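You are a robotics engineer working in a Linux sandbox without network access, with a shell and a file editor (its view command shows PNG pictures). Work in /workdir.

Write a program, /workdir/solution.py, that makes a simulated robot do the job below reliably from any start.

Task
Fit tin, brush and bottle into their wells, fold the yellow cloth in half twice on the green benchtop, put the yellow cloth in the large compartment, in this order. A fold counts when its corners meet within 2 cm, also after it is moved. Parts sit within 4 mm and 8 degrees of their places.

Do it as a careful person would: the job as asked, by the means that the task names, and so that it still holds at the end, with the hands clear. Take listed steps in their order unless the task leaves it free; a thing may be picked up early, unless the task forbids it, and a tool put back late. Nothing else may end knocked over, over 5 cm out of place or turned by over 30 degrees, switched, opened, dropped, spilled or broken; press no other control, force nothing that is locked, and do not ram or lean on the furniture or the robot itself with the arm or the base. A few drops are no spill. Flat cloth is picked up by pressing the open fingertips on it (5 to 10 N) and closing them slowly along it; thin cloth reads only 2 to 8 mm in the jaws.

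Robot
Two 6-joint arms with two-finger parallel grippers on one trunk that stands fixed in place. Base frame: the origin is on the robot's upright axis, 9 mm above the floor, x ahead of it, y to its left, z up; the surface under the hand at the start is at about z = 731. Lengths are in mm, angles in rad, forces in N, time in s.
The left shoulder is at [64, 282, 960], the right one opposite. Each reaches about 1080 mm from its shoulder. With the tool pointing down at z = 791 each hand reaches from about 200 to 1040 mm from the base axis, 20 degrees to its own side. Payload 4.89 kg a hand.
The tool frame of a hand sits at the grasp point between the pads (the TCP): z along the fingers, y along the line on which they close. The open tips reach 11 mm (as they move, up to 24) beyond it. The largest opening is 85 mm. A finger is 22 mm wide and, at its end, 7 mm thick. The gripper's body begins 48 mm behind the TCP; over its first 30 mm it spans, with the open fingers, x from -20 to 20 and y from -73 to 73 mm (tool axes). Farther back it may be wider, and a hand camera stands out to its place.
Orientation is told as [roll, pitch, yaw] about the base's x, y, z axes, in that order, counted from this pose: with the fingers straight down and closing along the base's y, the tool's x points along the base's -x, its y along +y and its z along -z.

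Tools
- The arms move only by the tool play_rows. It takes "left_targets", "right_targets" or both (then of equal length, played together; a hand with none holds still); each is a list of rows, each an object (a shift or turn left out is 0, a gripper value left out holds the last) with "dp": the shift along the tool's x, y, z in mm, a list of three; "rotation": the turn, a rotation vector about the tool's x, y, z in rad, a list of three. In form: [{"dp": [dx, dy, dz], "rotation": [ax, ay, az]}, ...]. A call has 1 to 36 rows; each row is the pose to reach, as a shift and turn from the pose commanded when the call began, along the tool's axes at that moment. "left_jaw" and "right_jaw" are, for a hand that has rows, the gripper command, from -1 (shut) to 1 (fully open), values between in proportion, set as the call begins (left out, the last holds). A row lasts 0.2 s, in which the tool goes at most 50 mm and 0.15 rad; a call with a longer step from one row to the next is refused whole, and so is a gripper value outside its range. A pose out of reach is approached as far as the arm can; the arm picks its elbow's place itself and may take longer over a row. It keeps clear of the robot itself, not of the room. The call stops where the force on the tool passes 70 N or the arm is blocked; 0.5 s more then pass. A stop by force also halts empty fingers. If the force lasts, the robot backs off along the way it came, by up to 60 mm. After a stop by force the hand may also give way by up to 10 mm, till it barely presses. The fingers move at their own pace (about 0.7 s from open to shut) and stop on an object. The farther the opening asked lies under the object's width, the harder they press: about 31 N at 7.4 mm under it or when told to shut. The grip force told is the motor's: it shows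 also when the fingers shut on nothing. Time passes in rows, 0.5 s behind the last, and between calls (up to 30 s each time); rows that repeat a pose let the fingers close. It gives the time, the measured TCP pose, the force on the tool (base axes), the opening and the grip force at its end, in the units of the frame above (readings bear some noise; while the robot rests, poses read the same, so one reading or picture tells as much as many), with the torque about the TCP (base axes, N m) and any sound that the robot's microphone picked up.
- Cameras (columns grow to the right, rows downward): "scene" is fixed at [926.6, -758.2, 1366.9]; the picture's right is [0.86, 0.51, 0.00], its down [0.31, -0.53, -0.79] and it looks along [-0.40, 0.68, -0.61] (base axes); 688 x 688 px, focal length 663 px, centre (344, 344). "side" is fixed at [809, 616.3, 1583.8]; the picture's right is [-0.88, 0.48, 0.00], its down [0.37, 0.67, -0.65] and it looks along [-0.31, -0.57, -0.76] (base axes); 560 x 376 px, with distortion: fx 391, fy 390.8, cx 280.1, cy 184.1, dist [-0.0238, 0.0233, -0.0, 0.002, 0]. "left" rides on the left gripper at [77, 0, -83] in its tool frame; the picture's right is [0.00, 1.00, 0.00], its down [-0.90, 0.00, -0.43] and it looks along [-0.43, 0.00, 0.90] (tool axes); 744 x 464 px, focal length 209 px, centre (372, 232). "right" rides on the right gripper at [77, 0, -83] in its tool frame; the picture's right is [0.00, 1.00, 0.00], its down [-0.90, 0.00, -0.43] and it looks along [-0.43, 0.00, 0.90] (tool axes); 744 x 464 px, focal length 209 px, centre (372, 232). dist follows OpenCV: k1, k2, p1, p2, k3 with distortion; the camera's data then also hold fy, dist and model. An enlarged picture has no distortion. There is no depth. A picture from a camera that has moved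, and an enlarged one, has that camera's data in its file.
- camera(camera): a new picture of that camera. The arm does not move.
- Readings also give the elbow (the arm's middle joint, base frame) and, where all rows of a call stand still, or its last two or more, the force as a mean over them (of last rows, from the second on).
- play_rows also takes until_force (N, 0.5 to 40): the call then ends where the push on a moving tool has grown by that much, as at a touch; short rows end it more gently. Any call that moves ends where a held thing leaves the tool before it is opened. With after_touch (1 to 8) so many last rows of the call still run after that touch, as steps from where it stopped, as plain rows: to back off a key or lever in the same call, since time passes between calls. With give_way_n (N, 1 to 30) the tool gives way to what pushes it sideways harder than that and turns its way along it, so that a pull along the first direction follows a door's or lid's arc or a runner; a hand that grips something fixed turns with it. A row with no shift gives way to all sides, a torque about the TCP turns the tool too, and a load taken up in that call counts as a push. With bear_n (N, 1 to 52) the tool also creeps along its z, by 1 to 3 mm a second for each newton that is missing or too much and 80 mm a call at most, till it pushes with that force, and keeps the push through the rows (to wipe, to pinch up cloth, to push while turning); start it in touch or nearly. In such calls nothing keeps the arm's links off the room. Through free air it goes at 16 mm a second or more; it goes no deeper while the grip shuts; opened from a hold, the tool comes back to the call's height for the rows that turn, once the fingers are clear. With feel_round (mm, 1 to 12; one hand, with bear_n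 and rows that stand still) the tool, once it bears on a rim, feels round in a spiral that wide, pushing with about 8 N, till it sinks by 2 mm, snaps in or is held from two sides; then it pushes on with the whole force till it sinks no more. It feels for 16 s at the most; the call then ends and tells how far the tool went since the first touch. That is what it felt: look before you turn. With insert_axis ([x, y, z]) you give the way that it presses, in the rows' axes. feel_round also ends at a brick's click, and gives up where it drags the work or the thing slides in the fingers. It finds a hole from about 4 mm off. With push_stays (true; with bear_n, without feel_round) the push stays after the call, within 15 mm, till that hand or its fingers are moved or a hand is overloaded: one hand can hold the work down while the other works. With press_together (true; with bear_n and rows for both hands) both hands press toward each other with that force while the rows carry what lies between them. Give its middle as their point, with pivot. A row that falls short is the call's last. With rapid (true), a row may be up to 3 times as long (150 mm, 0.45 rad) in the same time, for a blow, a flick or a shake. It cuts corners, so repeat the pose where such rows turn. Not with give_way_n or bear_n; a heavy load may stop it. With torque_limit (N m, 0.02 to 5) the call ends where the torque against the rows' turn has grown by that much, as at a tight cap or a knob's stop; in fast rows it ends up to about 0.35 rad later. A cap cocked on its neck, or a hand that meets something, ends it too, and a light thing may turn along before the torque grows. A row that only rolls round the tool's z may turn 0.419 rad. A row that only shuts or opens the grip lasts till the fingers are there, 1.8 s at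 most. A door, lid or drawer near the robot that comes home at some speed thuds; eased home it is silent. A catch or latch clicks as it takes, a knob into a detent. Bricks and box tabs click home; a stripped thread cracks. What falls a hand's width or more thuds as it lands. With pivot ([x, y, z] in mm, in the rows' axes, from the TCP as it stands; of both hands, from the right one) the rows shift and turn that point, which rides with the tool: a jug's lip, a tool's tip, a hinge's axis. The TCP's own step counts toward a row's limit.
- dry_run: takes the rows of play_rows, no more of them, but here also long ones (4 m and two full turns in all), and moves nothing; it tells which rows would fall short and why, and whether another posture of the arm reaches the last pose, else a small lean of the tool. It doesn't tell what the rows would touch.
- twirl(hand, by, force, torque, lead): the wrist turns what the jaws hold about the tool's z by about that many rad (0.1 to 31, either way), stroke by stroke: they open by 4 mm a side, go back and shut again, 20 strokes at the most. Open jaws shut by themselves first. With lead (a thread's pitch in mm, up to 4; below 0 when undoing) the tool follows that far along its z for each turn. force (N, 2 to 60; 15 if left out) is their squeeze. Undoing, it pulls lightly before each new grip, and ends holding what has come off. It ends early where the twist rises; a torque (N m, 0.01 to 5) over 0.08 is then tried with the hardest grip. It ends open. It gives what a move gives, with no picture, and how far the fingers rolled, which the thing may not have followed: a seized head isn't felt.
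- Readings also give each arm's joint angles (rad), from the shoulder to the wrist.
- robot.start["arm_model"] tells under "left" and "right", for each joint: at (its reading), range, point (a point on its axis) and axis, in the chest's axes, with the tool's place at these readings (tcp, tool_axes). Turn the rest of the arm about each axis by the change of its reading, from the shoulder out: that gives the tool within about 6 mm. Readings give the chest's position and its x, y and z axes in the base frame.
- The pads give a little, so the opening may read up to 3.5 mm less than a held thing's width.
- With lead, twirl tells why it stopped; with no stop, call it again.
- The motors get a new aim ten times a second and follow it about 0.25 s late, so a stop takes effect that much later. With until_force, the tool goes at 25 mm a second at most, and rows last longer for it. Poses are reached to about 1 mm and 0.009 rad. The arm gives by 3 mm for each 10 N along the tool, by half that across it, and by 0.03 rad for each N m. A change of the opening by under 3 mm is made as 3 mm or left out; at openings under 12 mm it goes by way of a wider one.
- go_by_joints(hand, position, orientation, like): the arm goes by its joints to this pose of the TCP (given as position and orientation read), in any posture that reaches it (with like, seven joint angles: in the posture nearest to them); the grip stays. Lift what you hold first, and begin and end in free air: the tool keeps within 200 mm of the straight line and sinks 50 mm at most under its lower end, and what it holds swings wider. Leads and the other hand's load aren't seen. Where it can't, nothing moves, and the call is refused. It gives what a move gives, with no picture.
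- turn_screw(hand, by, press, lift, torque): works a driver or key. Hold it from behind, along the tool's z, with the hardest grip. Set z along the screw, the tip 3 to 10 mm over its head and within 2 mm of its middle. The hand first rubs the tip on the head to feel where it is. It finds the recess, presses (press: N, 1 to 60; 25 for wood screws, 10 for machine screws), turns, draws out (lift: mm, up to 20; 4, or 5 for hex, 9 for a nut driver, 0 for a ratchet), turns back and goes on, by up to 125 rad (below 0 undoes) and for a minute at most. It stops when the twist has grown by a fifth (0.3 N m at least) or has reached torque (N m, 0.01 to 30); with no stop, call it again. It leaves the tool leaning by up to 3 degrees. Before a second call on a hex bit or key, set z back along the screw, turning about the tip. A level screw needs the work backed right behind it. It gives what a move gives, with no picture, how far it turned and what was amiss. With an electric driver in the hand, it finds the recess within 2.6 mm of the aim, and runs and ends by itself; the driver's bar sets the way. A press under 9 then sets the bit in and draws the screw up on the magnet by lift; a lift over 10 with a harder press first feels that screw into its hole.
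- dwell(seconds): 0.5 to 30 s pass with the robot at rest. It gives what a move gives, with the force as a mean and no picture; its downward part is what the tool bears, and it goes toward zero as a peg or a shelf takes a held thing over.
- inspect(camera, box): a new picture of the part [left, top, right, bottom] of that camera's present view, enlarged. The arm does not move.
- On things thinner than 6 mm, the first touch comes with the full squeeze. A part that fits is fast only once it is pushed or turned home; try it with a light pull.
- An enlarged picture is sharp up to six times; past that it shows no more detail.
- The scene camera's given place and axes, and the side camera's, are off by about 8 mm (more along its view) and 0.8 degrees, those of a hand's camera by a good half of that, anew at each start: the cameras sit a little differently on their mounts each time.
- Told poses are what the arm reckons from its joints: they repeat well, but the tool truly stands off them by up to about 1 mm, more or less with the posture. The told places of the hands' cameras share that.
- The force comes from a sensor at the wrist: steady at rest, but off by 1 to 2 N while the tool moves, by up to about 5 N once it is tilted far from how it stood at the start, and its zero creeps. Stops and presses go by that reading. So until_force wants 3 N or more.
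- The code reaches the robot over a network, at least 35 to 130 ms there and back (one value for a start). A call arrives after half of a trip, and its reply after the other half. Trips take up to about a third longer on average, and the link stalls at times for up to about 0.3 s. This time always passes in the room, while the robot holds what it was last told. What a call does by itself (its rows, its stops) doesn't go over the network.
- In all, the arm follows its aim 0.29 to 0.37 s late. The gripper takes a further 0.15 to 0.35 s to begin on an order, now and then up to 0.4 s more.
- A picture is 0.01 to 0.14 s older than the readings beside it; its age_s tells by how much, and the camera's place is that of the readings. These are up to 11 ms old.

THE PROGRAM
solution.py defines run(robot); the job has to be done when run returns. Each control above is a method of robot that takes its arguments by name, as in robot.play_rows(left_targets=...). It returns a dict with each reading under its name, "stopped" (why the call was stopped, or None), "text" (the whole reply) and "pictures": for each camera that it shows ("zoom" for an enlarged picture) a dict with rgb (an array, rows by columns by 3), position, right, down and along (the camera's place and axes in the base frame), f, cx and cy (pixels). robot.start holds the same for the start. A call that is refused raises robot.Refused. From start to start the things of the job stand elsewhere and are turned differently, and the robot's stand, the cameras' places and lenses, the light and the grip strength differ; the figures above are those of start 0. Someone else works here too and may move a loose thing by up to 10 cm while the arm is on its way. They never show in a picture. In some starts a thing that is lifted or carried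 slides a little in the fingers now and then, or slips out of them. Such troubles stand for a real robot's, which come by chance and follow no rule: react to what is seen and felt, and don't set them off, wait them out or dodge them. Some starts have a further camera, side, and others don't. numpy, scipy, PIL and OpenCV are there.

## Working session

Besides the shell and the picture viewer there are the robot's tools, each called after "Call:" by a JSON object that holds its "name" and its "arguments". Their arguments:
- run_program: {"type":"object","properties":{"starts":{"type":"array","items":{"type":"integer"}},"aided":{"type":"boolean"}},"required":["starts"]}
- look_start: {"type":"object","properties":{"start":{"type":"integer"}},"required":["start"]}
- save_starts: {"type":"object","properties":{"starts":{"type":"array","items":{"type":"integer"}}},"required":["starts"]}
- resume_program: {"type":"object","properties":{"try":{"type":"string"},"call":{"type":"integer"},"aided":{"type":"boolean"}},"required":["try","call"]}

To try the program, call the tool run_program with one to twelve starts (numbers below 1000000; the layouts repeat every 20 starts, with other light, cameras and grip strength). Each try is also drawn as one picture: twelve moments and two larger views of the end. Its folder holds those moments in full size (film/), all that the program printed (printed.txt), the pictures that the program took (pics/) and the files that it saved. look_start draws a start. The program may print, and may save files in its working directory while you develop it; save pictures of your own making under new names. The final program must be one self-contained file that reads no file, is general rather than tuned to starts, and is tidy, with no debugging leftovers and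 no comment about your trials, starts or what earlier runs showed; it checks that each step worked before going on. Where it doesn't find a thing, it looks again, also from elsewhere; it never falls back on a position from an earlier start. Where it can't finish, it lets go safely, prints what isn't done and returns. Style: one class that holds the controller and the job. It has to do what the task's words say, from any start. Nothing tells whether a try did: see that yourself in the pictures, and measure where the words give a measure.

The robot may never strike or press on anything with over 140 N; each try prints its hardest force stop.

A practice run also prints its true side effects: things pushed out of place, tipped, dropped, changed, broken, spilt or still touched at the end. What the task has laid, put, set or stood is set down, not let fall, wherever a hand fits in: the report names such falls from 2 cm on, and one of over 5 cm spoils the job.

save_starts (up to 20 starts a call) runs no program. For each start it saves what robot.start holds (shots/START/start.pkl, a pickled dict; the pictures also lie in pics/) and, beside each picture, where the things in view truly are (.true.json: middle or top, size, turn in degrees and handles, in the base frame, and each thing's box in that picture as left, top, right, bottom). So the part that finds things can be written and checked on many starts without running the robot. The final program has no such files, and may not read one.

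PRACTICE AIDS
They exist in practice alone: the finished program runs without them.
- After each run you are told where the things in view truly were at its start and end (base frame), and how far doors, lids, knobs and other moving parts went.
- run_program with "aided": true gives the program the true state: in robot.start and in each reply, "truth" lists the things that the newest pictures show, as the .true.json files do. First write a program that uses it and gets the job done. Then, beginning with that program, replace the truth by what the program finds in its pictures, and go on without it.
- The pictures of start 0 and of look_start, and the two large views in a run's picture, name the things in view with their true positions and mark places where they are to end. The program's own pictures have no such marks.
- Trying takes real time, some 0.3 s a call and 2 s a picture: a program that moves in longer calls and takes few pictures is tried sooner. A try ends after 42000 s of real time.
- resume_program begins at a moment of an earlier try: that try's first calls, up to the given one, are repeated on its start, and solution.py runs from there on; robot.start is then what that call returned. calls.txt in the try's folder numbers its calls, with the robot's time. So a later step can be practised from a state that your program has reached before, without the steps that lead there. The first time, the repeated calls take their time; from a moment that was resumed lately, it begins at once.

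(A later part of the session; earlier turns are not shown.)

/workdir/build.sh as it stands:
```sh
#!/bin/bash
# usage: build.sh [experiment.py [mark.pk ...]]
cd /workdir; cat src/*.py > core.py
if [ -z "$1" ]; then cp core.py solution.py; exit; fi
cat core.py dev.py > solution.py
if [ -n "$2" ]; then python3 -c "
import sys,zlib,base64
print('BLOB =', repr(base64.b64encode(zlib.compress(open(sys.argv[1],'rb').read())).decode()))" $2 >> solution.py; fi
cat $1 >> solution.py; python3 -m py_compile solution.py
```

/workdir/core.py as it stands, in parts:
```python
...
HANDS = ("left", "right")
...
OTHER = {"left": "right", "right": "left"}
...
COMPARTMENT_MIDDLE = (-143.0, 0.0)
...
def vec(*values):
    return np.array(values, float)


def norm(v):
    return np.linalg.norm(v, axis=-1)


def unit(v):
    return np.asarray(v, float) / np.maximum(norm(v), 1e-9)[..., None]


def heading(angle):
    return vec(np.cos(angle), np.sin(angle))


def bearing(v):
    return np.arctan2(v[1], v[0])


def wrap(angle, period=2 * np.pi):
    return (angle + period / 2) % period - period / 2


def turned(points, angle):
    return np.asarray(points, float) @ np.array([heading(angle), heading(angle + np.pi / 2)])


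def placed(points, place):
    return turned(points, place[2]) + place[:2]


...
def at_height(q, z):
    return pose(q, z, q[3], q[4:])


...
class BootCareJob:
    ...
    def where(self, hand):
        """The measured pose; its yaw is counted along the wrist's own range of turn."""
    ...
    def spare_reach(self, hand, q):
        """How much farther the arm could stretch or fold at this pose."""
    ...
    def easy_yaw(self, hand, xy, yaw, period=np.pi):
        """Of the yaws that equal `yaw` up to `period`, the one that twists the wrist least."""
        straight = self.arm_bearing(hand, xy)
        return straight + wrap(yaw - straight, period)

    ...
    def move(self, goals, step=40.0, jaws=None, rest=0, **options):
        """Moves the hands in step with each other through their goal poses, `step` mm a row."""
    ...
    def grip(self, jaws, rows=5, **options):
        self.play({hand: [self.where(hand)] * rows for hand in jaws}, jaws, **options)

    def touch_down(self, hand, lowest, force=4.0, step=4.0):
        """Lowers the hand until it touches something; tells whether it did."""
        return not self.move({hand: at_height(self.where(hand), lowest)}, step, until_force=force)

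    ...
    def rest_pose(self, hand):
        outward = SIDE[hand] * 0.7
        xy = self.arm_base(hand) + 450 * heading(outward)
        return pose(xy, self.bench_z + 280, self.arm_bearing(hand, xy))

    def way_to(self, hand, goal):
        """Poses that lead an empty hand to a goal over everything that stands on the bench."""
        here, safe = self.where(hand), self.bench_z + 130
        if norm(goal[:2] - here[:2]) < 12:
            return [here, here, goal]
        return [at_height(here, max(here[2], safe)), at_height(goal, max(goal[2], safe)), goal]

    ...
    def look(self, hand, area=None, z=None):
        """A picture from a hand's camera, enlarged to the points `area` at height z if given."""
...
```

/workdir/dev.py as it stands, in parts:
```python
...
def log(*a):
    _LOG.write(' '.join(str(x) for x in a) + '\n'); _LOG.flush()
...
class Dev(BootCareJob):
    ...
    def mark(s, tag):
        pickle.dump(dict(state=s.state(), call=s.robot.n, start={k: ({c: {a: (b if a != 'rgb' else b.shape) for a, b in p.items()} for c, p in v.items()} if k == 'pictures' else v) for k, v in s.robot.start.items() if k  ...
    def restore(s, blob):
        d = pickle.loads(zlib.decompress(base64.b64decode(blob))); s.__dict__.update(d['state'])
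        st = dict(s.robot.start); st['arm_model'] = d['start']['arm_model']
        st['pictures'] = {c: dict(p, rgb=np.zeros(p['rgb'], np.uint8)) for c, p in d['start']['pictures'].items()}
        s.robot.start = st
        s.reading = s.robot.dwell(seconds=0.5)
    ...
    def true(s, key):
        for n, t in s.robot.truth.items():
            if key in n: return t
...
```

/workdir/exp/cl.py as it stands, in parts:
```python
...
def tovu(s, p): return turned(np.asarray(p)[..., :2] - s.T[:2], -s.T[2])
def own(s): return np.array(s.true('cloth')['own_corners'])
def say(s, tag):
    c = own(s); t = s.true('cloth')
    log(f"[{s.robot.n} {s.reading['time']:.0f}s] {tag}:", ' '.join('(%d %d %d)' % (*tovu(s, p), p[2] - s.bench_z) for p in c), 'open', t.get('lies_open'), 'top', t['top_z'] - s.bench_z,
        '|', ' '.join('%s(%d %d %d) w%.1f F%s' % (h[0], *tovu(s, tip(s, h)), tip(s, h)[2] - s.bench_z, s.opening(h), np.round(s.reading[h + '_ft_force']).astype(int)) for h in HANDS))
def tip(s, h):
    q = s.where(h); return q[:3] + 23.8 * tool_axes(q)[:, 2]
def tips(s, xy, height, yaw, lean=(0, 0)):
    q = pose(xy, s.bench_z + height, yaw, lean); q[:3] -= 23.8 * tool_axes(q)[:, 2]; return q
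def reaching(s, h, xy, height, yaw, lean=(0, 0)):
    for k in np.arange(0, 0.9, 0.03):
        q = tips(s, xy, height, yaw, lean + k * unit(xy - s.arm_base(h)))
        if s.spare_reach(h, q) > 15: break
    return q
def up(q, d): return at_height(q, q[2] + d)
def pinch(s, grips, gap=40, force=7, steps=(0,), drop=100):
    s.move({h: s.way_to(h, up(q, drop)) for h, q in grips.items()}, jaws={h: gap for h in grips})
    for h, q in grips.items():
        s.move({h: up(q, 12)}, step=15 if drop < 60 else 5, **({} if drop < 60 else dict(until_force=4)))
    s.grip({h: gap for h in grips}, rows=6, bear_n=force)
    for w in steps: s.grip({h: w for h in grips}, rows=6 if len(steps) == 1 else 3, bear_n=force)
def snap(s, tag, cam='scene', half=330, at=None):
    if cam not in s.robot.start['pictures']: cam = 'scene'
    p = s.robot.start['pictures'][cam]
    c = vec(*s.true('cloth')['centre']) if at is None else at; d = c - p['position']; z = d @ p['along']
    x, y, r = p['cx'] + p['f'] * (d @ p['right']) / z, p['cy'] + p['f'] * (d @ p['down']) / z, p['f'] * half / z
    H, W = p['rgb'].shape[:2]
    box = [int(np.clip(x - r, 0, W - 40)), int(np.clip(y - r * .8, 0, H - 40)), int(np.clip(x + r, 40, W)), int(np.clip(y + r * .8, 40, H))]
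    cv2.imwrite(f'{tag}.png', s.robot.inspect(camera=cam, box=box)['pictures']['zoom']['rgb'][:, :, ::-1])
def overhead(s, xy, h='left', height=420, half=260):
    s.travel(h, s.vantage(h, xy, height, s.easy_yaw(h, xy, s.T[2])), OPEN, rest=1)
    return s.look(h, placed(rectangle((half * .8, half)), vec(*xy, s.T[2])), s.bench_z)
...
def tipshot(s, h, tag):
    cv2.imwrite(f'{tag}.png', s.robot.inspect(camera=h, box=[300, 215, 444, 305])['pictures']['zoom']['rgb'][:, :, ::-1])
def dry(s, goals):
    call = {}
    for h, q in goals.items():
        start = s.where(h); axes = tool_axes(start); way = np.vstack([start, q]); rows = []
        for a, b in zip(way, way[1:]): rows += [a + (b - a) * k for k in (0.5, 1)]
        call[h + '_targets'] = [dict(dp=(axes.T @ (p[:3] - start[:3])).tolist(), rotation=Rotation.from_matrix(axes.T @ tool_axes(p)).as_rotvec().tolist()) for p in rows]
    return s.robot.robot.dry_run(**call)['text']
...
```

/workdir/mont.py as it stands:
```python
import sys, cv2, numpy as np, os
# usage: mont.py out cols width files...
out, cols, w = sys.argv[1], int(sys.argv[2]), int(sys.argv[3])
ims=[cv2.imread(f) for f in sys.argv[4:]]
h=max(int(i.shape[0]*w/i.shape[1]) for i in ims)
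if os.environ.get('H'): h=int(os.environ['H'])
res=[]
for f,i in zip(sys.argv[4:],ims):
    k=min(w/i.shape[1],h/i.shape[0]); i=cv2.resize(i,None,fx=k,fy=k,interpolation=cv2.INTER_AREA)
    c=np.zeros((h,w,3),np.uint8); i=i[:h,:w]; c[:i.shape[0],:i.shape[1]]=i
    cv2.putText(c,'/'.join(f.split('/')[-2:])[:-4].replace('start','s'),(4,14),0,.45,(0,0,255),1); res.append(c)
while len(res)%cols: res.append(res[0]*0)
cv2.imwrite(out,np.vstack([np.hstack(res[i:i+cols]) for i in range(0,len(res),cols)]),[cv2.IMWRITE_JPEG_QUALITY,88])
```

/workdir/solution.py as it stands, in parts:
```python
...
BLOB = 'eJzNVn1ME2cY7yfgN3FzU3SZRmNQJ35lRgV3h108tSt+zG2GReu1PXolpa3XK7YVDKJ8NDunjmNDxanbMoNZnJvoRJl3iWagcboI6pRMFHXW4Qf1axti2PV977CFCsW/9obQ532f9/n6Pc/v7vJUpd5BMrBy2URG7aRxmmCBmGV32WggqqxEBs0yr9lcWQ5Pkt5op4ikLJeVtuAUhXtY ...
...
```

Call:
{"name": "resume_program", "arguments": {"try": "008_start9", "call": 32, "aided": true}}

```text
start 9: the program ran to its end; ended at 128 s after 37 calls; force stops 0; side effects: none; picture: runs/010_start9/film.png
truly, at the start (base frame, mm): red balm tin middle [491.0, 303.0, 749.0], turned -18.0 degrees; boot brush middle [509.0, 181.0, 751.0], turned -135.0 degrees; small oil bottle middle [426.0, -58.0, 770.0], turned -17.0 degrees; yellow cloth middle [691.0, 160.0, 757.0], its own corners [[706.0, 282.0, 738.0], [652.0, 162.0, 743.0], [747.0, 19.0, 738.0], [602.0, 196.0, 738.0]], 30% lying open; green benchtop top [727.0, -160.0, 737.0], turned -96.0 degrees; large compartment top [501.0, -475.0, 741.0], turned -96.0 degrees; black care box middle [541.0, -478.0, 752.0], turned -96.0 degrees
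truly, at the end (base frame, mm): red balm tin middle [491.0, 303.0, 749.0], turned -18.0 degrees; boot brush middle [535.0, 244.0, 751.0], turned -134.0 degrees; small oil bottle middle [488.0, 439.0, 770.0], turned 49.0 degrees; yellow cloth middle [484.0, -97.0, 739.0], its own corners [[414.0, 59.0, 755.0], [408.0, -246.0, 745.0], [411.0, -250.0, 738.0], [410.0, 56.0, 738.0]], 51% lying open; green benchtop top [727.0, -160.0, 737.0], turned -96.0 degrees; large compartment top [501.0, -475.0, 741.0], turned -96.0 degrees; black care box middle [541.0, -478.0, 752.0], turned -96.0 degrees
```

```bash
cd /workdir && cut -c1-260 runs/010_start9/log.txt; python3 mont.py view/m.jpg 4 480 $(ls runs/010_start9/v*.png runs/010_start9/f_*.png)
```

```text
every row is in reach
[6 100s] pinched: (-51 214 1) (-22 -82 20) (-304 -120 1) (-328 185 1) open 0.95 top 20.0 | l(-50 195 1) w2.5 F[1 0 6] r(-23 -74 1) w2.0 F[1 0 6]
[7 105s] near: (-286 191 36) (-263 -105 55) (-304 -120 1) (-328 185 1) open 0.51 top 55.0 | l(-284 171 36) w2.5 F[1 0 0] r(-265 -97 36) w2.0 F[0 0 0]
[10 107s] down: (-312 187 8) (-289 -106 26) (-305 -120 1) (-337 181 2) open 0.5 top 27.0 | l(-310 167 8) w2.5 F[0 0 0] r(-291 -98 8) w2.0 F[-1 -1  0]
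[13 110s] open: (-332 185 18) (-308 -118 8) (-304 -122 1) (-337 181 1) open 0.51 top 18.0 | l(-310 167 8) w40.3 F[0 0 0] r(-291 -99 8) w40.0 F[-1 -1  0]
[16 112s] up: (-334 185 18) (-308 -118 8) (-304 -122 1) (-337 181 1) open 0.51 top 18.0 | l(-310 168 66) w40.3 F[0 0 0] r(-291 -99 65) w40.0 F[ 0 -1  0]
[19 121s] fold1: (-334 185 18) (-308 -118 8) (-304 -122 1) (-337 181 1) open 0.51 top 18.0 | l(-171 37 222) w85.1 F[1 0 0] r(-263 -580 257) w40.0 F[ 0 -1  0]
{'name': 'yellow cloth', 'centre': [484.0, -97.0, 739.0], 'corners': [[565.0, -256.0, 738.0], [561.0, 61.0, 748.0], [410.0, 56.0, 738.0], [411.0, -250.0, 738.0]], 'top_z': 755.0, 'own_corners': [[414.0, 59.0, 755.0], [408.0, -246.0, 745.0], [411.0, -250.0, 738
MARK fold1 call 19
far left -140 0 0 left hand would fall short: row 2, 3, 4 (row 2: joint 6 at its end (1 is at the shoulder); short by 82.0 mm and 0.698 rad; another posture of the arm reaches the last pose)
far left -140 0.25 0 left hand would fall short: row 2, 3, 4 (row 2: joint 6 at its end (1 is at the shoulder); short by 82.0 mm and 0.698 rad; another posture of the arm reaches the last pose)
far left -140 0.5 0 left hand would fall short: row 2, 3, 4 (row 2: joint 6 at its end (1 is at the shoulder); short by 82.0 mm and 0.698 rad; another posture of the arm reaches the last pose)
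far left -140 0.3 0.2 left hand would fall short: row 2, 3, 4 (row 2: joint 6 at its end (1 is at the shoulder); short by 78.0 mm and 0.663 rad; another posture of the arm reaches the last pose)
far left 140 0 0 left hand would fall short: row 2, 3, 4 (row 2: joint 6 at its end (1 is at the shoulder); short by 32.0 mm and 0.384 rad; another posture of the arm reaches the last pose) right hand would fall short: row 2, 3, 4 (row 2: the arm 
far left 140 0.25 0 left hand would fall short: row 2, 3, 4 (row 2: joint 6 at its end (1 is at the shoulder); short by 32.0 mm and 0.384 rad; another posture of the arm reaches the last pose)
far left 140 0.5 0 left hand would fall short: row 2, 3, 4 (row 2: joint 6 at its end (1 is at the shoulder); short by 32.0 mm and 0.384 rad; another posture of the arm reaches the last pose)
far left 140 0.3 0.2 left hand would fall short: row 2, 3, 4 (row 2: joint 6 at its end (1 is at the shoulder); short by 31.0 mm and 0.367 rad; another posture of the arm reaches the last pose)
far right -140 0 0 left hand would fall short: row 2 (row 2: the arm would meet the other arm; short by 45.0 mm and 0.052 rad; another posture of the arm reaches the last pose) right hand would fall short: row 2, 3, 4 (row 2: the arm would meet the 
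far right -140 0.25 0 left hand would fall short: row 2, 3 (row 2: the arm would meet the other arm; short by 29.0 mm and 0.035 rad; another posture of the arm reaches the last pose) right hand would fall short: row 2, 3, 4 (row 2: joint 6 at its end (
far right -140 0.5 0 right hand would fall short: row 2, 3, 4 (row 2: joint 6 at its end (1 is at the shoulder); short by 15.0 mm and 0.244 rad; another posture of the arm reaches the last pose)
far right -140 0.3 0.2 right hand would fall short: row 2, 3, 4 (row 2: joint 6 at its end (1 is at the shoulder); short by 15.0 mm and 0.227 rad; another posture of the arm reaches the last pose)
far right 140 0 0 right hand would fall short: row 2, 3, 4 (row 2: joint 6 at its end (1 is at the shoulder); short by 60.0 mm and 0.663 rad; another posture of the arm reaches the last pose)
far right 140 0.25 0 right hand would fall short: row 2, 3, 4 (row 2: joint 6 at its end (1 is at the shoulder); short by 60.0 mm and 0.663 rad; another posture of the arm reaches the last pose)
far right 140 0.5 0 right hand would fall short: row 2, 3, 4 (row 2: joint 6 at its end (1 is at the shoulder); short by 60.0 mm and 0.663 rad; another posture of the arm reaches the last pose)
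far right 140 0.3 0.2 right hand would fall short: row 2, 3, 4 (row 2: joint 6 at its end (1 is at the shoulder); short by 57.0 mm and 0.628 rad; another posture of the arm reaches the last pose)
END 126.2 real 71.90991640090942 cpu 0.59767769
```

View /workdir/view/m.jpg

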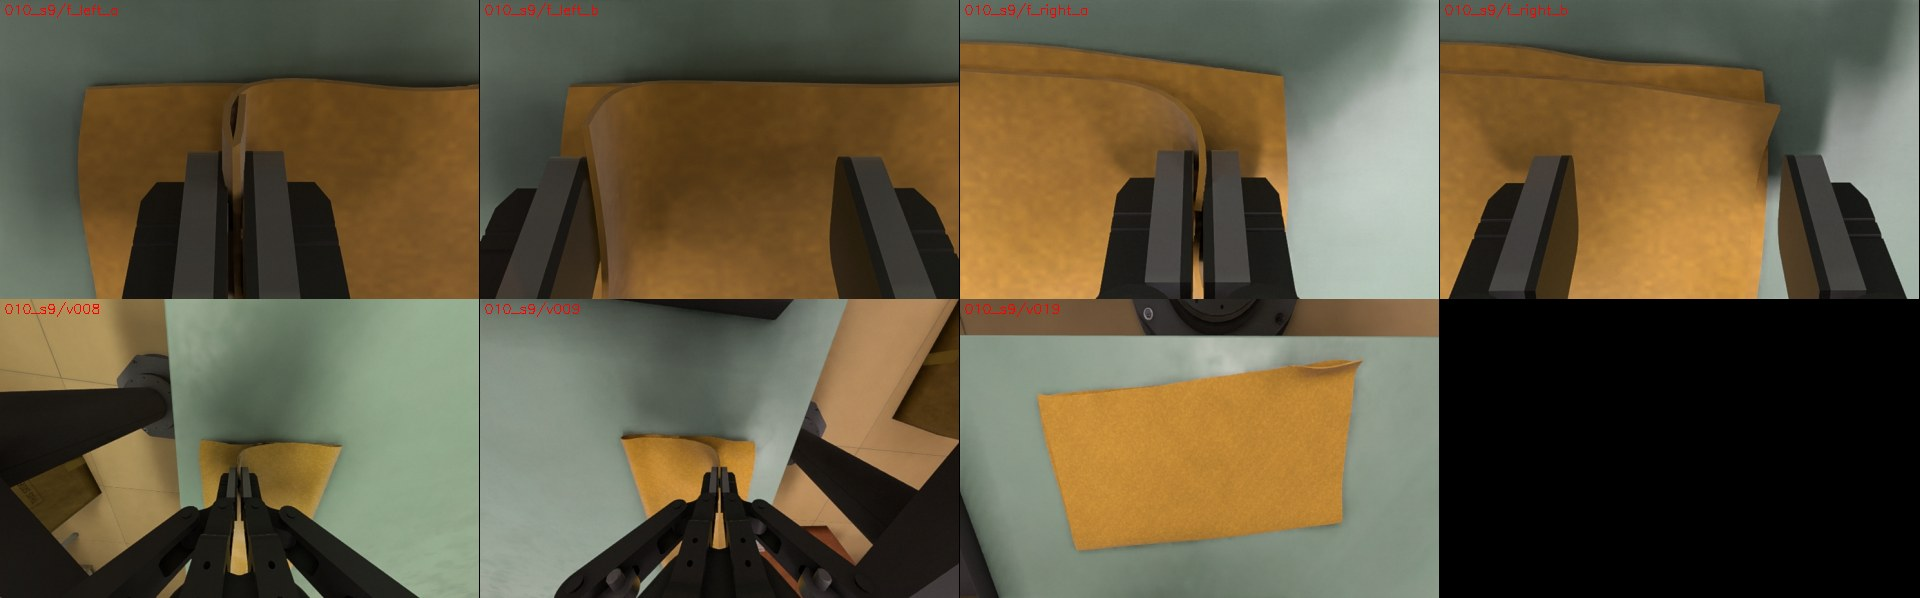

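```bash
cd /workdir && tail -5 runs/010_start9/calls.txt; sed -n 48,53p runs/010_start9/calls.txt; cat >> exp/cl.py <<'E'
def packet(s):
    c = own(s); t = np.array(s.true('cloth')['corners'])
    D = norm(c[:, None] - c[None]); log('   own gaps', [round(D[i, j]) for i in range(4) for j in range(i)], 'outline', [tuple(tovu(s, p).round()) for p in t].__repr__().replace('np.float64', '').replace('.0', ''))
def fold_one(s, h, P, Q, od=15, gap=40, apex=0.42, short=18, low=10, tag='g', lean_end=0.0, force=7):
    d = unit(Q - P); g = P + od * d; yaw = s.easy_yaw(h, g, bearing(d) + np.pi / 2)
    c0 = own(s)[:, :2]; far = np.argsort(norm(c0 - Q))[:2]
    pinch(s, {h: tips(s, g, 0, yaw)}, gap=gap, drop=50, force=force); say(s, 'pinched'); tipshot(s, h, f'{tag}_0')
    start = tip(s, h)[:2]; end = Q + (own(s)[far, :2] - c0[far]).mean(0) - short * d; L = norm(end - start)
    path = [tips(s, start + (end - start) * k, z, yaw, k * lean_end * d) for k, z in ((0.03, 25), (0.3, apex * L * 0.85), (0.5, apex * L), (0.7, apex * L * 0.75), (0.9, 45))]
    s.move({h: path[:3]}, step=20, rest=1); say(s, 'apex'); snap(s, f'{tag}_1', half=200)
    s.move({h: path[3:]}, step=20, rest=1); say(s, 'near'); s.look(h)
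    end = Q + (own(s)[far, :2] - c0[far]).mean(0) - short * d
    s.move({h: tips(s, end, low, yaw, lean_end * d)}, step=10, rest=1); say(s, 'down'); snap(s, f'{tag}_2', half=150)
    s.grip({h: 60}); say(s, 'open')
    s.move({h: at_height(s.where(h), s.bench_z + 110)}, step=10); say(s, 'up'); packet(s); snap(s, f'{tag}_3', half=150)
E
cat > exp/c4.py <<'E'
@guarded
def run(s):
    s.restore(BLOB); a = s.T[2]
    t = np.array(s.true('cloth')['corners'])[:, :2]; t = t[np.argsort(tovu(s, t)[:, 1])]
    fold_one(s, 'left', t[2:].mean(0), t[:2].mean(0))
    overhead(s, vec(*s.true('cloth')['centre'][:2]), height=280, half=140); s.mark('fold2')
E
cat exp/cl.py exp/c4.py > exp/_.py; ./build.sh exp/_.py runs/010_start9/mark_fold1.pk
```

```text
65 127.7 s dry_run
66 127.8 s dry_run
67 127.9 s dry_run
68 128.0 s dry_run
69 128.1 s dry_run
48 110.0 s inspect
49 112.0 s play_rows
50 117.2 s play_rows
51 121.0 s play_rows
52 121.1 s inspect
53 126.2 s play_rows
```

Call:
{"name": "resume_program", "arguments": {"try": "010_start9", "call": 52, "aided": true}}

```text
start 9: the program ran to its end; ended at 147 s after 17 calls; force stops 0; side effects: none; picture: runs/011_start9/film.png
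truly, at the start (base frame, mm): red balm tin middle [491.0, 303.0, 749.0], turned -18.0 degrees; boot brush middle [509.0, 181.0, 751.0], turned -135.0 degrees; small oil bottle middle [426.0, -58.0, 770.0], turned -17.0 degrees; yellow cloth middle [691.0, 160.0, 757.0], its own corners [[706.0, 282.0, 738.0], [652.0, 162.0, 743.0], [747.0, 19.0, 738.0], [602.0, 196.0, 738.0]], 30% lying open; green benchtop top [727.0, -160.0, 737.0], turned -96.0 degrees; large compartment top [501.0, -475.0, 741.0], turned -96.0 degrees; black care box middle [541.0, -478.0, 752.0], turned -96.0 degrees
truly, at the end (base frame, mm): red balm tin middle [491.0, 303.0, 749.0], turned -18.0 degrees; boot brush middle [535.0, 244.0, 751.0], turned -134.0 degrees; small oil bottle middle [488.0, 439.0, 770.0], turned 49.0 degrees; yellow cloth middle [487.0, -177.0, 742.0], its own corners [[416.0, -266.0, 738.0], [412.0, -235.0, 739.0], [415.0, -239.0, 738.0], [415.0, -247.0, 757.0]], 27% lying open; green benchtop top [727.0, -160.0, 737.0], turned -96.0 degrees; large compartment top [501.0, -475.0, 741.0], turned -96.0 degrees; black care box middle [541.0, -478.0, 752.0], turned -96.0 degrees
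```

```bash
cd /workdir && cut -c1-260 runs/011_start9/log.txt; python3 mont.py view/m.jpg 3 480 $(ls runs/011_start9/g_*.png runs/011_start9/v*.png)
```

```text
[5 131s] pinched: (-326 197 29) (-305 -106 7) (-302 -110 1) (-330 198 1) open 0.48 top 29.0 | l(-260 177 2) w4.8 F[ 0 -1  7] r(-263 -580 257) w40.0 F[ 0 -1  0]
[7 135s] apex: (-316 44 135) (-305 -106 7) (-302 -110 1) (-295 78 89) open 0.29 top 135.0 | l(-243 44 108) w4.8 F[0 0 0] r(-263 -580 257) w40.0 F[0 0 0]
[9 137s] near: (-304 -59 72) (-305 -106 7) (-302 -111 1) (-289 -25 32) open 0.25 top 72.0 | l(-230 -60 44) w4.8 F[0 0 0] r(-263 -580 257) w40.0 F[ 0 -1  0]
[11 140s] down: (-300 -84 40) (-305 -107 5) (-302 -111 1) (-291 -58 19) open 0.23 top 40.0 | l(-227 -87 11) w4.8 F[0 0 2] r(-263 -580 257) w40.0 F[ 0 -1  0]
[13 142s] open: (-297 -137 1) (-305 -107 2) (-302 -111 1) (-301 -119 21) open 0.26 top 21.0 | l(-226 -87 10) w60.5 F[1 0 0] r(-263 -580 257) w40.0 F[ 0 -1  0]
[14 145s] up: (-298 -137 1) (-305 -107 2) (-302 -111 1) (-301 -119 20) open 0.27 top 20.0 | l(-226 -87 86) w60.5 F[0 0 0] r(-263 -580 257) w40.0 F[ 0 -1  0]
   own gaps [31, 27, 5, 27, 22, 21] outline [((-154), (-120)), ((-162), (43)), ((-318), (27)), ((-298), (-138))]
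MARK fold2 call 17
END 146.8 real 65.89970707893372 cpu 0.66661482
```

View /workdir/view/m.jpg

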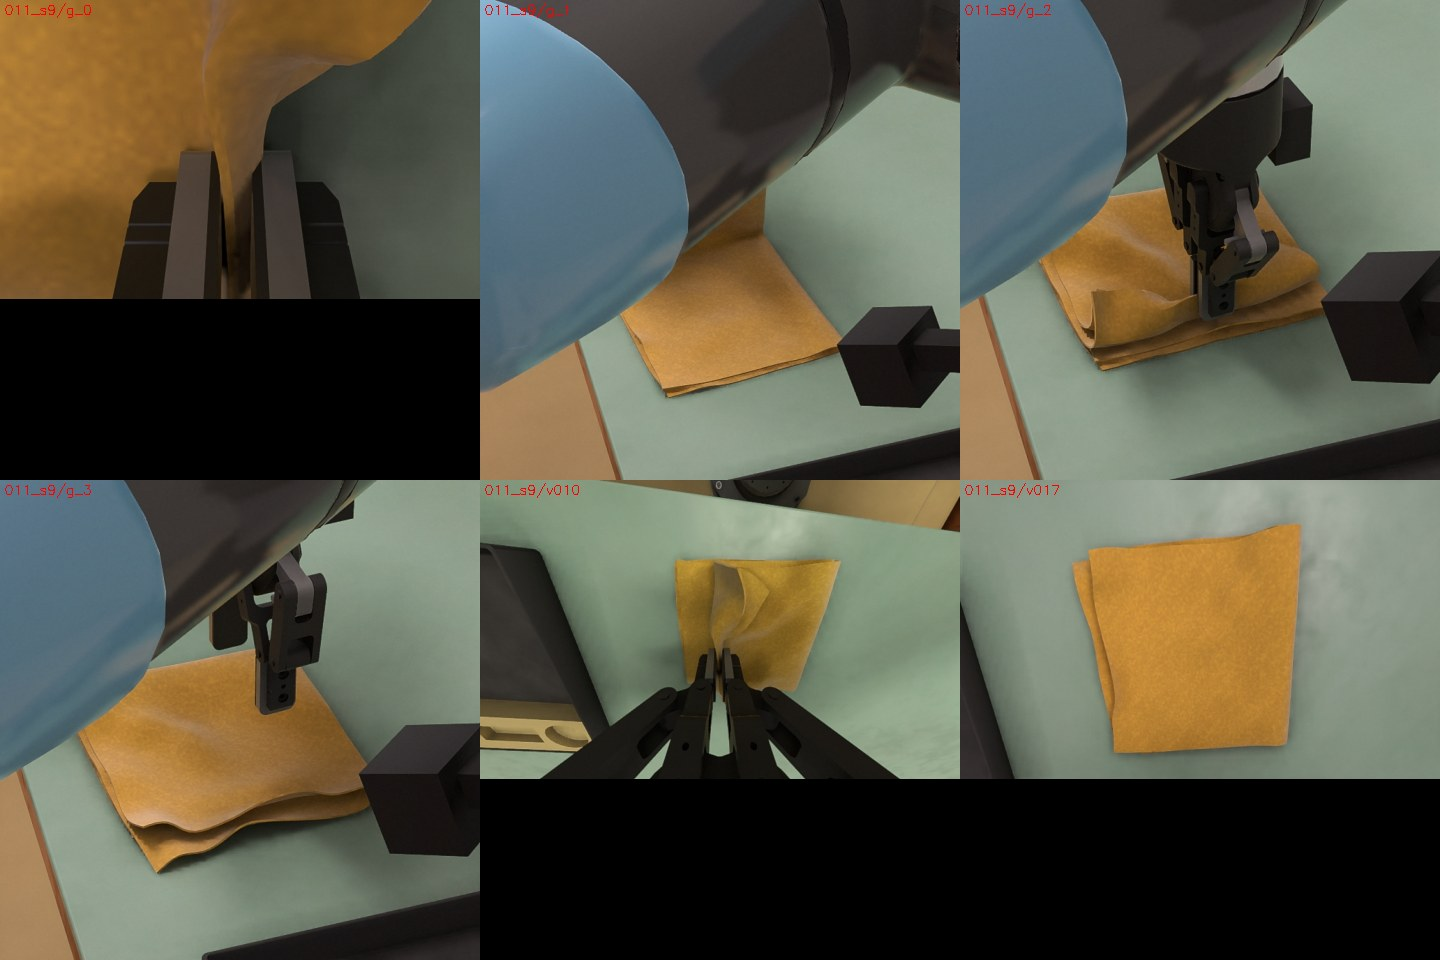

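```bash
cd /workdir && cat >> exp/cl.py <<'E'
def pat(s, h, xy, yaw, force=5):
    s.move({h: s.way_to(h, tips(s, xy, 35, yaw))}, jaws={h: 0}); s.touch_down(h, s.bench_z + 20, force, 5); s.grip({h: 0}, rows=3, bear_n=force); say(s, 'pressed')
    s.move({h: tips(s, xy, 60, yaw)}, step=15, rest=2); say(s, 'patted'); packet(s)
def stow(s, h, P, d, od=18, gap=50, tag='h', L=155):
    g = P + od * d; yaw = s.easy_yaw(h, g, bearing(d) + np.pi / 2)
    s.move({OTHER[h]: s.way_to(OTHER[h], s.rest_pose(OTHER[h]))})
    pinch(s, {h: tips(s, g, 0, yaw)}, gap=gap, drop=70); say(s, 'pinched'); tipshot(s, h, f'{tag}_0')
    mid = placed(COMPARTMENT_MIDDLE, s.box); D = heading(s.box[2] + wrap(bearing(d) - s.box[2] + np.pi / 4, 2 * np.pi) // (np.pi / 2) * (np.pi / 2)); y2 = yaw + wrap(bearing(D) - bearing(d))
    s.move({h: [tips(s, g + 15 * d, 40, yaw), tips(s, g + 90 * d, 140, yaw), tips(s, g + 110 * d, 215, yaw)]}, step=20, rest=1); say(s, 'hang'); packet(s); snap(s, f'{tag}_1', half=200)
    s.move({h: tips(s, mid + 80 * D, 215, y2)}, step=25, rest=2); say(s, 'over'); packet(s)
    s.move({h: [tips(s, mid + x * D, z, y2) for x, z in ((80, 160), (55, 135), (-20, 65), (-55, 22))]}, step=15, rest=1); say(s, 'laid'); snap(s, f'{tag}_2', half=200)
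    s.grip({h: 50}); s.move({h: at_height(s.where(h), s.bench_z + 130)}, step=15); say(s, 'up'); packet(s); snap(s, f'{tag}_3', half=200)
E
cat > exp/c5.py <<'E'
@guarded
def run(s):
    s.restore(BLOB); a = s.T[2]
    c = own(s)[:, :2]; mid = vec(*s.true('cloth')['centre'][:2]); packet(s)
    pat(s, 'left', c[3] + 12 * unit(mid - c[3]), a)
    t = np.array(s.true('cloth')['corners'])[:, :2]; t = t[np.argsort(tovu(s, t)[:, 1])]
    stow(s, 'right', t[2:].mean(0), unit(t[:2].mean(0) - t[2:].mean(0)))
    overhead(s, vec(*s.true('cloth')['centre'][:2]), h='right', height=280, half=140)
E
cat exp/cl.py exp/c5.py > exp/_.py; ./build.sh exp/_.py runs/011_start9/mark_fold2.pk
```

```text
(no output)
```

Call:
{"name": "resume_program", "arguments": {"try": "011_start9", "call": 69, "aided": true}}

```text
start 9: the program ran to its end; ended at 196 s after 21 calls; force stops 0; side effects: none; picture: runs/012_start9/film.png
truly, at the start (base frame, mm): red balm tin middle [491.0, 303.0, 749.0], turned -18.0 degrees; boot brush middle [509.0, 181.0, 751.0], turned -135.0 degrees; small oil bottle middle [426.0, -58.0, 770.0], turned -17.0 degrees; yellow cloth middle [691.0, 160.0, 757.0], its own corners [[706.0, 282.0, 738.0], [652.0, 162.0, 743.0], [747.0, 19.0, 738.0], [602.0, 196.0, 738.0]], 30% lying open; green benchtop top [727.0, -160.0, 737.0], turned -96.0 degrees; large compartment top [501.0, -475.0, 741.0], turned -96.0 degrees; black care box middle [541.0, -478.0, 752.0], turned -96.0 degrees
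truly, at the end (base frame, mm): red balm tin middle [491.0, 303.0, 749.0], turned -18.0 degrees; boot brush middle [535.0, 244.0, 751.0], turned -134.0 degrees; small oil bottle middle [488.0, 439.0, 770.0], turned 49.0 degrees; yellow cloth middle [504.0, -476.0, 750.0], its own corners [[448.0, -570.0, 742.0], [439.0, -554.0, 742.0], [434.0, -536.0, 742.0], [436.0, -547.0, 752.0]], 26% lying open; green benchtop top [727.0, -160.0, 737.0], turned -96.0 degrees; large compartment top [501.0, -475.0, 741.0], turned -96.0 degrees; black care box middle [541.0, -478.0, 752.0], turned -96.0 degrees
```

```bash
cd /workdir && cut -c1-260 runs/012_start9/log.txt; python3 mont.py view/m.jpg 3 480 $(ls runs/012_start9/h_*.png runs/012_start9/v*.png)
```

```text
   own gaps [31, 27, 5, 27, 22, 21] outline [((-154), (-120)), ((-162), (43)), ((-318), (27)), ((-298), (-138))]
[4 155s] pressed: (-299 -138 1) (-305 -107 1) (-302 -111 0) (-302 -122 2) open 0.27 top 20.0 | l(-293 -109 4) w0.0 F[0 1 5] r(-263 -580 257) w40.0 F[-1 -1  0]
[5 157s] patted: (-299 -138 1) (-305 -107 2) (-302 -111 1) (-302 -122 14) open 0.27 top 20.0 | l(-293 -109 57) w0.0 F[0 0 0] r(-263 -580 257) w40.0 F[ 0 -1  0]
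   own gaps [31, 27, 5, 21, 19, 17] outline [((-154), (-120)), ((-162), (43)), ((-318), (27)), ((-299), (-138))]
[10 176s] pinched: (-285 -128 1) (-294 -99 2) (-289 -102 1) (-288 -112 13) open 0.24 top 30.0 | l(-415 831 254) w0.0 F[ 0 -1  0] r(-238 17 3) w7.6 F[ 1 -1  5]
[12 180s] hang: (-276 -114 53) (-286 -112 61) (-289 -100 70) (-277 -133 83) open 0.08 top 234.0 | l(-415 831 254) w0.0 F[0 0 0] r(-230 -93 212) w6.7 F[ 0  0 -1]
   own gaps [13, 25, 15, 36, 32, 37] outline [((-166), (-126)), ((-159), (-76)), ((-295), (-64)), ((-295), (-122))]
[14 184s] over: (-236 -438 55) (-245 -435 64) (-249 -423 73) (-239 -456 87) open 0.08 top 237.0 | l(-415 831 254) w0.0 F[0 0 0] r(-190 -415 215) w6.7 F[ 0  0 -1]
   own gaps [13, 26, 15, 37, 32, 37] outline [((-119), (-404)), ((-253), (-384)), ((-256), (-442)), ((-130), (-453))]
[15 188s] laid: (-234 -436 5) (-244 -421 5) (-252 -404 5) (-249 -414 15) open 0.24 top 44.0 | l(-415 831 254) w0.0 F[0 0 0] r(-191 -281 21) w6.7 F[0 0 0]
[18 193s] up: (-234 -436 5) (-245 -421 5) (-252 -404 5) (-248 -415 15) open 0.26 top 38.0 | l(-415 831 254) w0.0 F[0 0 0] r(-191 -281 106) w50.1 F[0 0 0]
   own gaps [18, 37, 19, 28, 13, 15] outline [((-104), (-401)), ((-121), (-253)), ((-268), (-264)), ((-235), (-437))]
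END 195.7 real 104.92813086509705 cpu 0.64204864
```

View /workdir/view/m.jpg

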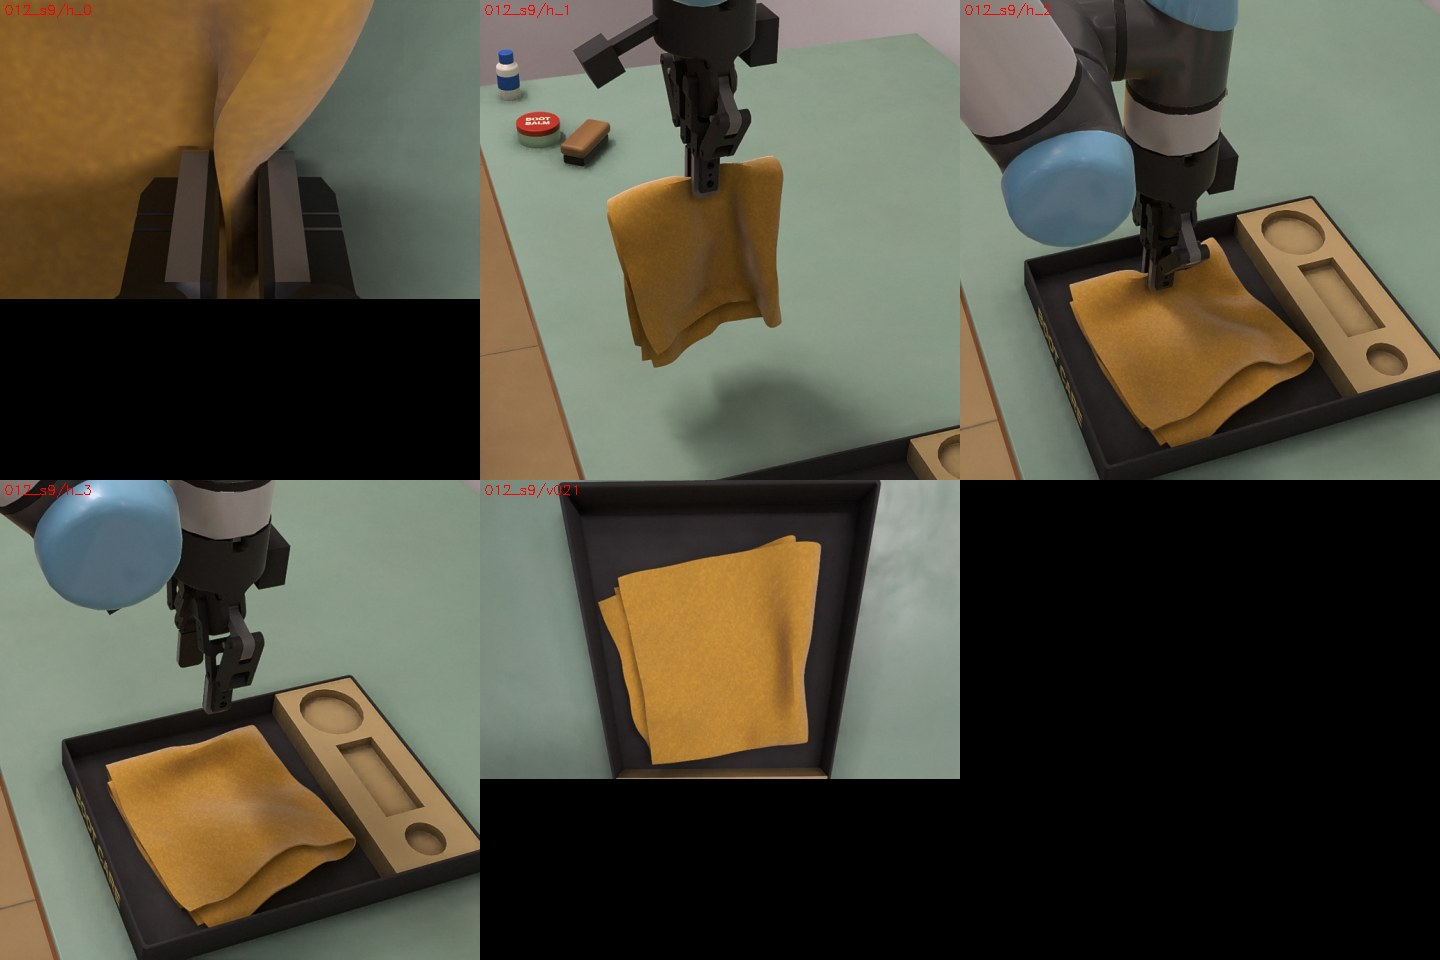

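```bash
cd /workdir && cat >> exp/cl.py <<'E'
def fold2h(s, P, Q, track, od=12, oe=20, gap=40, apex=0.42, low=8, spread=0.0, tag='f', outward=True, bias=0):
    """P, Q: {hand: corner}; track: {hand: own corner index whose shift tells the target's shift}"""
    grips = {}; info = {}; c0 = own(s)[:, :2]
    for h in HANDS:
        d = unit(Q[h] - P[h]); e = unit(P[OTHER[h]] - P[h]); g = P[h] + od * d + oe * e
        n = turned(d, np.pi / 2); n = n * np.sign(n @ e); yaw = s.easy_yaw(h, g, bearing(n), 2 * np.pi if outward else np.pi)
        for k in np.arange(spread, 0.6, 0.03) if spread else np.arange(0, -0.6, -0.03):
            grips[h] = tips(s, g, 0, yaw, k * n)
            if s.spare_reach(h, grips[h]) > 12: break
        info[h] = (d, n, k * n)
    log(dry(s, {h: [up(q, 100), q] for h, q in grips.items()})[:300], [info[h][2] for h in HANDS])
    pinch(s, grips, gap=gap, drop=50); say(s, 'pinched')
    for h in HANDS: tipshot(s, h, f'{tag}_{h}_0')
    path = {}; flap = {}
    T = lambda h: Q[h] + own(s)[track[h], :2] - c0[track[h]]
    for h in HANDS:
        d, n, lean = info[h]; start = tip(s, h)[:2]; flap[h] = norm(Q[h] - P[h]) - (T(h) - start) @ d
        end = T(h) + oe * n - flap[h] * d; L = norm(end - start)
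        path[h] = [reaching(s, h, start + (end - start) * k, z, grips[h][3], lean) for k, z in ((0.03, 25), (0.3, apex * L * 0.85), (0.5, apex * L), (0.7, apex * L * 0.75), (0.9, 40))]
    log('flap', flap)
    s.move(path, step=20, rest=1); say(s, 'near')
    s.move({h: reaching(s, h, T(h) + oe * info[h][1] - (flap[h] + bias) * info[h][0], low, grips[h][3], info[h][2]) for h in HANDS}, step=10, rest=1); say(s, 'down')
    for h in HANDS: tipshot(s, h, f'{tag}_{h}_1')
    s.grip({h: 70 for h in HANDS}); say(s, 'open')
    for h in HANDS: tipshot(s, h, f'{tag}_{h}_2')
    s.move({h: at_height(s.where(h), s.bench_z + 90) for h in HANDS}, step=10); say(s, 'up'); packet(s)
def drag_in(s, P, d, od=14, gap=50, tag='h'):
    h = 'right'; g = P + od * d; yaw = s.easy_yaw(h, g, bearing(d) + np.pi / 2)
    s.move({OTHER[h]: s.way_to(OTHER[h], s.rest_pose(OTHER[h]))})
    pinch(s, {h: tips(s, g, 0, yaw)}, gap=gap, drop=70); say(s, 'pinched'); tipshot(s, h, f'{tag}_0')
    mid = placed(COMPARTMENT_MIDDLE, s.box); D = heading(s.box[2] + np.pi / 2); y2 = yaw + wrap(bearing(D) - bearing(d))
    s.move({h: [tips(s, g - 10 * d, 25, yaw), tips(s, mid + 150 * D, 48, y2)]}, step=15, rest=1); say(s, 'at rim'); packet(s); snap(s, f'{tag}_1', half=200)
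    s.move({h: [tips(s, mid + 40 * D, 48, y2), tips(s, mid - 10 * D, 30, y2)]}, step=15, rest=1); say(s, 'over'); packet(s); snap(s, f'{tag}_2', half=200)
    s.move({h: [tips(s, mid - 55 * D, 18, y2)]}, step=15, rest=1); say(s, 'laid'); packet(s)
    s.grip({h: 50}); s.move({h: at_height(s.where(h), s.bench_z + 130)}, step=15); say(s, 'up'); packet(s); snap(s, f'{tag}_3', half=200)
def quad(s):
    t = np.array(s.true('cloth')['corners'])[:, :2]; m = t.mean(0)
    return {('far' if p[0] > 0 else 'near') + ('L' if p[1] > 0 else 'R'): x for x, p in zip(t, turned(t - m, -s.T[2]))}
E
cat > exp/c6.py <<'E'
@guarded
def run(s):
    s.restore(BLOB); a = s.T[2]; c = own(s)[:, :2]
    fold2h(s, dict(left=c[1], right=c[2]), dict(left=c[0], right=c[3]), dict(left=0, right=3), outward=False, tag='f')
    overhead(s, vec(*s.true('cloth')['centre'][:2]), height=330, half=200); s.mark('fold1')
    q = quad(s); s.move({'left': s.rest_pose('left')})
    fold2h(s, dict(left=q['nearL'], right=q['nearR']), dict(left=q['farL'], right=q['farR']), dict(left=0, right=0), spread=0.2, low=12, tag='g')
    overhead(s, vec(*s.true('cloth')['centre'][:2]), height=280, half=140); s.mark('fold2')
    q = quad(s); P = (q['nearR'] + q['farR']) / 2
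    drag_in(s, P, unit((q['nearL'] + q['farL']) / 2 - P))
    overhead(s, vec(*s.true('cloth')['centre'][:2]), h='right', height=280, half=140)
E
cat exp/cl.py exp/c6.py > exp/_.py; ./build.sh exp/_.py runs/008_start9/mark_flat.pk
```

```text
(no output)
```

Call:
{"name": "resume_program", "arguments": {"try": "008_start9", "call": 32, "aided": true}}

```text
start 9: the program ran to its end; ended at 195 s after 56 calls; force stops 0; side effects: none; picture: runs/013_start9/film.png
truly, at the start (base frame, mm): red balm tin middle [491.0, 303.0, 749.0], turned -18.0 degrees; boot brush middle [509.0, 181.0, 751.0], turned -135.0 degrees; small oil bottle middle [426.0, -58.0, 770.0], turned -17.0 degrees; yellow cloth middle [691.0, 160.0, 757.0], its own corners [[706.0, 282.0, 738.0], [652.0, 162.0, 743.0], [747.0, 19.0, 738.0], [602.0, 196.0, 738.0]], 30% lying open; green benchtop top [727.0, -160.0, 737.0], turned -96.0 degrees; large compartment top [501.0, -475.0, 741.0], turned -96.0 degrees; black care box middle [541.0, -478.0, 752.0], turned -96.0 degrees
truly, at the end (base frame, mm): red balm tin middle [491.0, 303.0, 749.0], turned -18.0 degrees; boot brush middle [535.0, 244.0, 751.0], turned -134.0 degrees; small oil bottle middle [488.0, 439.0, 770.0], turned 49.0 degrees; yellow cloth middle [499.0, -479.0, 747.0], its own corners [[572.0, -413.0, 742.0], [567.0, -412.0, 749.0], [597.0, -422.0, 742.0], [559.0, -415.0, 766.0]], 27% lying open; green benchtop top [727.0, -160.0, 737.0], turned -96.0 degrees; large compartment top [501.0, -475.0, 741.0], turned -96.0 degrees; black care box middle [541.0, -478.0, 752.0], turned -96.0 degrees
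```

```bash
cd /workdir && cut -c1-230 runs/013_start9/log.txt; python3 mont.py view/m.jpg 6 320 $(ls runs/013_start9/[fgh]_*.png runs/013_start9/v*.png)
```

```text
every row is in reach [array([ 0.06, -0.  ]), array([ 0., -0.])]
[6 99s] pinched: (-31 197 1) (-14 -81 11) (-309 -114 8) (-342 164 1) open 0.91 top 20.0 | l(-27 -82 2) w2.5 F[-1  0  7] r(-293 -112 1) w2.5 F[ 1 -1  2]
flap {'left': np.float64(32.56581990562063), 'right': np.float64(23.7510717274468)}
[9 104s] near: (-31 196 1) (-33 139 45) (-333 115 43) (-342 164 1) open 0.51 top 55.0 | l(-46 138 35) w2.5 F[-1  0  0] r(-316 116 37) w2.5 F[ 1 -1  0]
[10 105s] down: (-30 197 1) (-36 163 17) (-337 141 15) (-341 168 1) open 0.48 top 27.0 | l(-48 162 8) w2.5 F[-1  0  0] r(-320 142 8) w2.5 F[2 0 0]
[13 108s] open: (-32 198 1) (-39 197 12) (-345 159 18) (-342 168 1) open 0.5 top 19.0 | l(-48 162 8) w70.8 F[0 0 0] r(-320 142 8) w70.0 F[0 0 0]
[16 110s] up: (-32 198 1) (-39 197 12) (-345 159 18) (-342 168 1) open 0.5 top 19.0 | l(-48 162 66) w70.8 F[1 0 0] r(-320 142 66) w70.0 F[-1 -1  0]
   own gaps [13, 316, 308, 311, 304, 19] outline [((-19), (50)), ((-33), (199)), ((-342), (168)), ((-333), (21))]
MARK fold1 call 19
every row is in reach [array([-0. , -0.2]), array([0. , 0.2])]
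[25 136s] pinched: (-41 182 1) (-48 183 11) (-332 149 24) (-336 168 1) open 0.46 top 24.0 | l(-327 146 3) w9.5 F[1 0 7] r(-321 44 3) w5.6 F[ 0 -2  8]
flap {'left': np.float64(22.64081435882383), 'right': np.float64(23.56983582196881)}
[28 141s] near: (-42 183 1) (-49 183 12) (-92 160 55) (-95 179 31) open 0.24 top 56.0 | l(-89 157 35) w5.6 F[ 0 -4 -1] r(-80 52 35) w5.3 F[-1  4  0]
[29 143s] down: (-34 184 1) (-39 185 8) (-65 163 33) (-68 180 10) open 0.23 top 34.0 | l(-62 160 13) w5.6 F[ 0 -8  0] r(-53 53 14) w5.6 F[0 7 5]
[32 147s] open: (-32 184 1) (-38 186 9) (-29 165 44) (-49 183 25) open 0.26 top 44.0 | l(-62 160 13) w70.0 F[ 0  0 -1] r(-53 54 14) w70.3 F[ 0 -1  0]
[35 149s] up: (-32 184 1) (-38 186 9) (-4 179 1) (-45 184 25) open 0.28 top 25.0 | l(-63 162 65) w70.0 F[0 0 0] r(-54 52 63) w70.3 F[-1 -1  0]
   own gaps [10, 28, 36, 27, 18, 48] outline [((-10), (37)), ((-5), (179)), ((-175), (181)), ((-173), (28))]
MARK fold2 call 38
[43 177s] pinched: (-28 165 1) (-34 168 9) (0 159 1) (-41 165 25) open 0.25 top 31.0 | l(-413 830 259) w85.1 F[0 0 0] r(-90 46 2) w6.7 F[0 0 8]
[45 182s] at rim: (-124 -83 1) (-130 -80 9) (-97 -89 1) (-137 -83 23) open 0.22 top 71.0 | l(-413 830 259) w85.1 F[0 1 0] r(-192 -186 45) w6.4 F[0 0 0]
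   own gaps [10, 28, 35, 26, 16, 47] outline [((-97), (-90)), ((-264), (-71)), ((-260), (-215)), ((-114), (-204))]
[47 186s] over: (-125 -233 12) (-130 -234 18) (-99 -239 5) (-139 -237 34) open 0.22 top 54.0 | l(-413 830 259) w85.1 F[0 0 0] r(-191 -345 29) w6.4 F[ 0 -1  0]
   own gaps [8, 27, 34, 27, 19, 50] outline [((-114), (-367)), ((-99), (-240)), ((-261), (-235)), ((-259), (-376))]
[49 188s] laid: (-127 -267 5) (-132 -267 12) (-101 -274 5) (-141 -272 29) open 0.24 top 44.0 | l(-413 830 259) w85.1 F[0 0 0] r(-191 -390 18) w6.4 F[0 0 0]
   own gaps [9, 27, 32, 28, 20, 46] outline [((-102), (-274)), ((-266), (-266)), ((-260), (-419)), ((-115), (-411))]
[51 192s] up: (-127 -267 5) (-132 -267 12) (-101 -274 5) (-140 -271 29) open 0.27 top 32.0 | l(-413 830 259) w85.1 F[0 0 0] r(-190 -390 106) w50.1 F[ 0 -2 -1]
   own gaps [9, 27, 32, 27, 19, 45] outline [((-102), (-274)), ((-266), (-265)), ((-272), (-420)), ((-112), (-421))]
END 194.9 real 257.8628978729248 cpu 1.109378459
```

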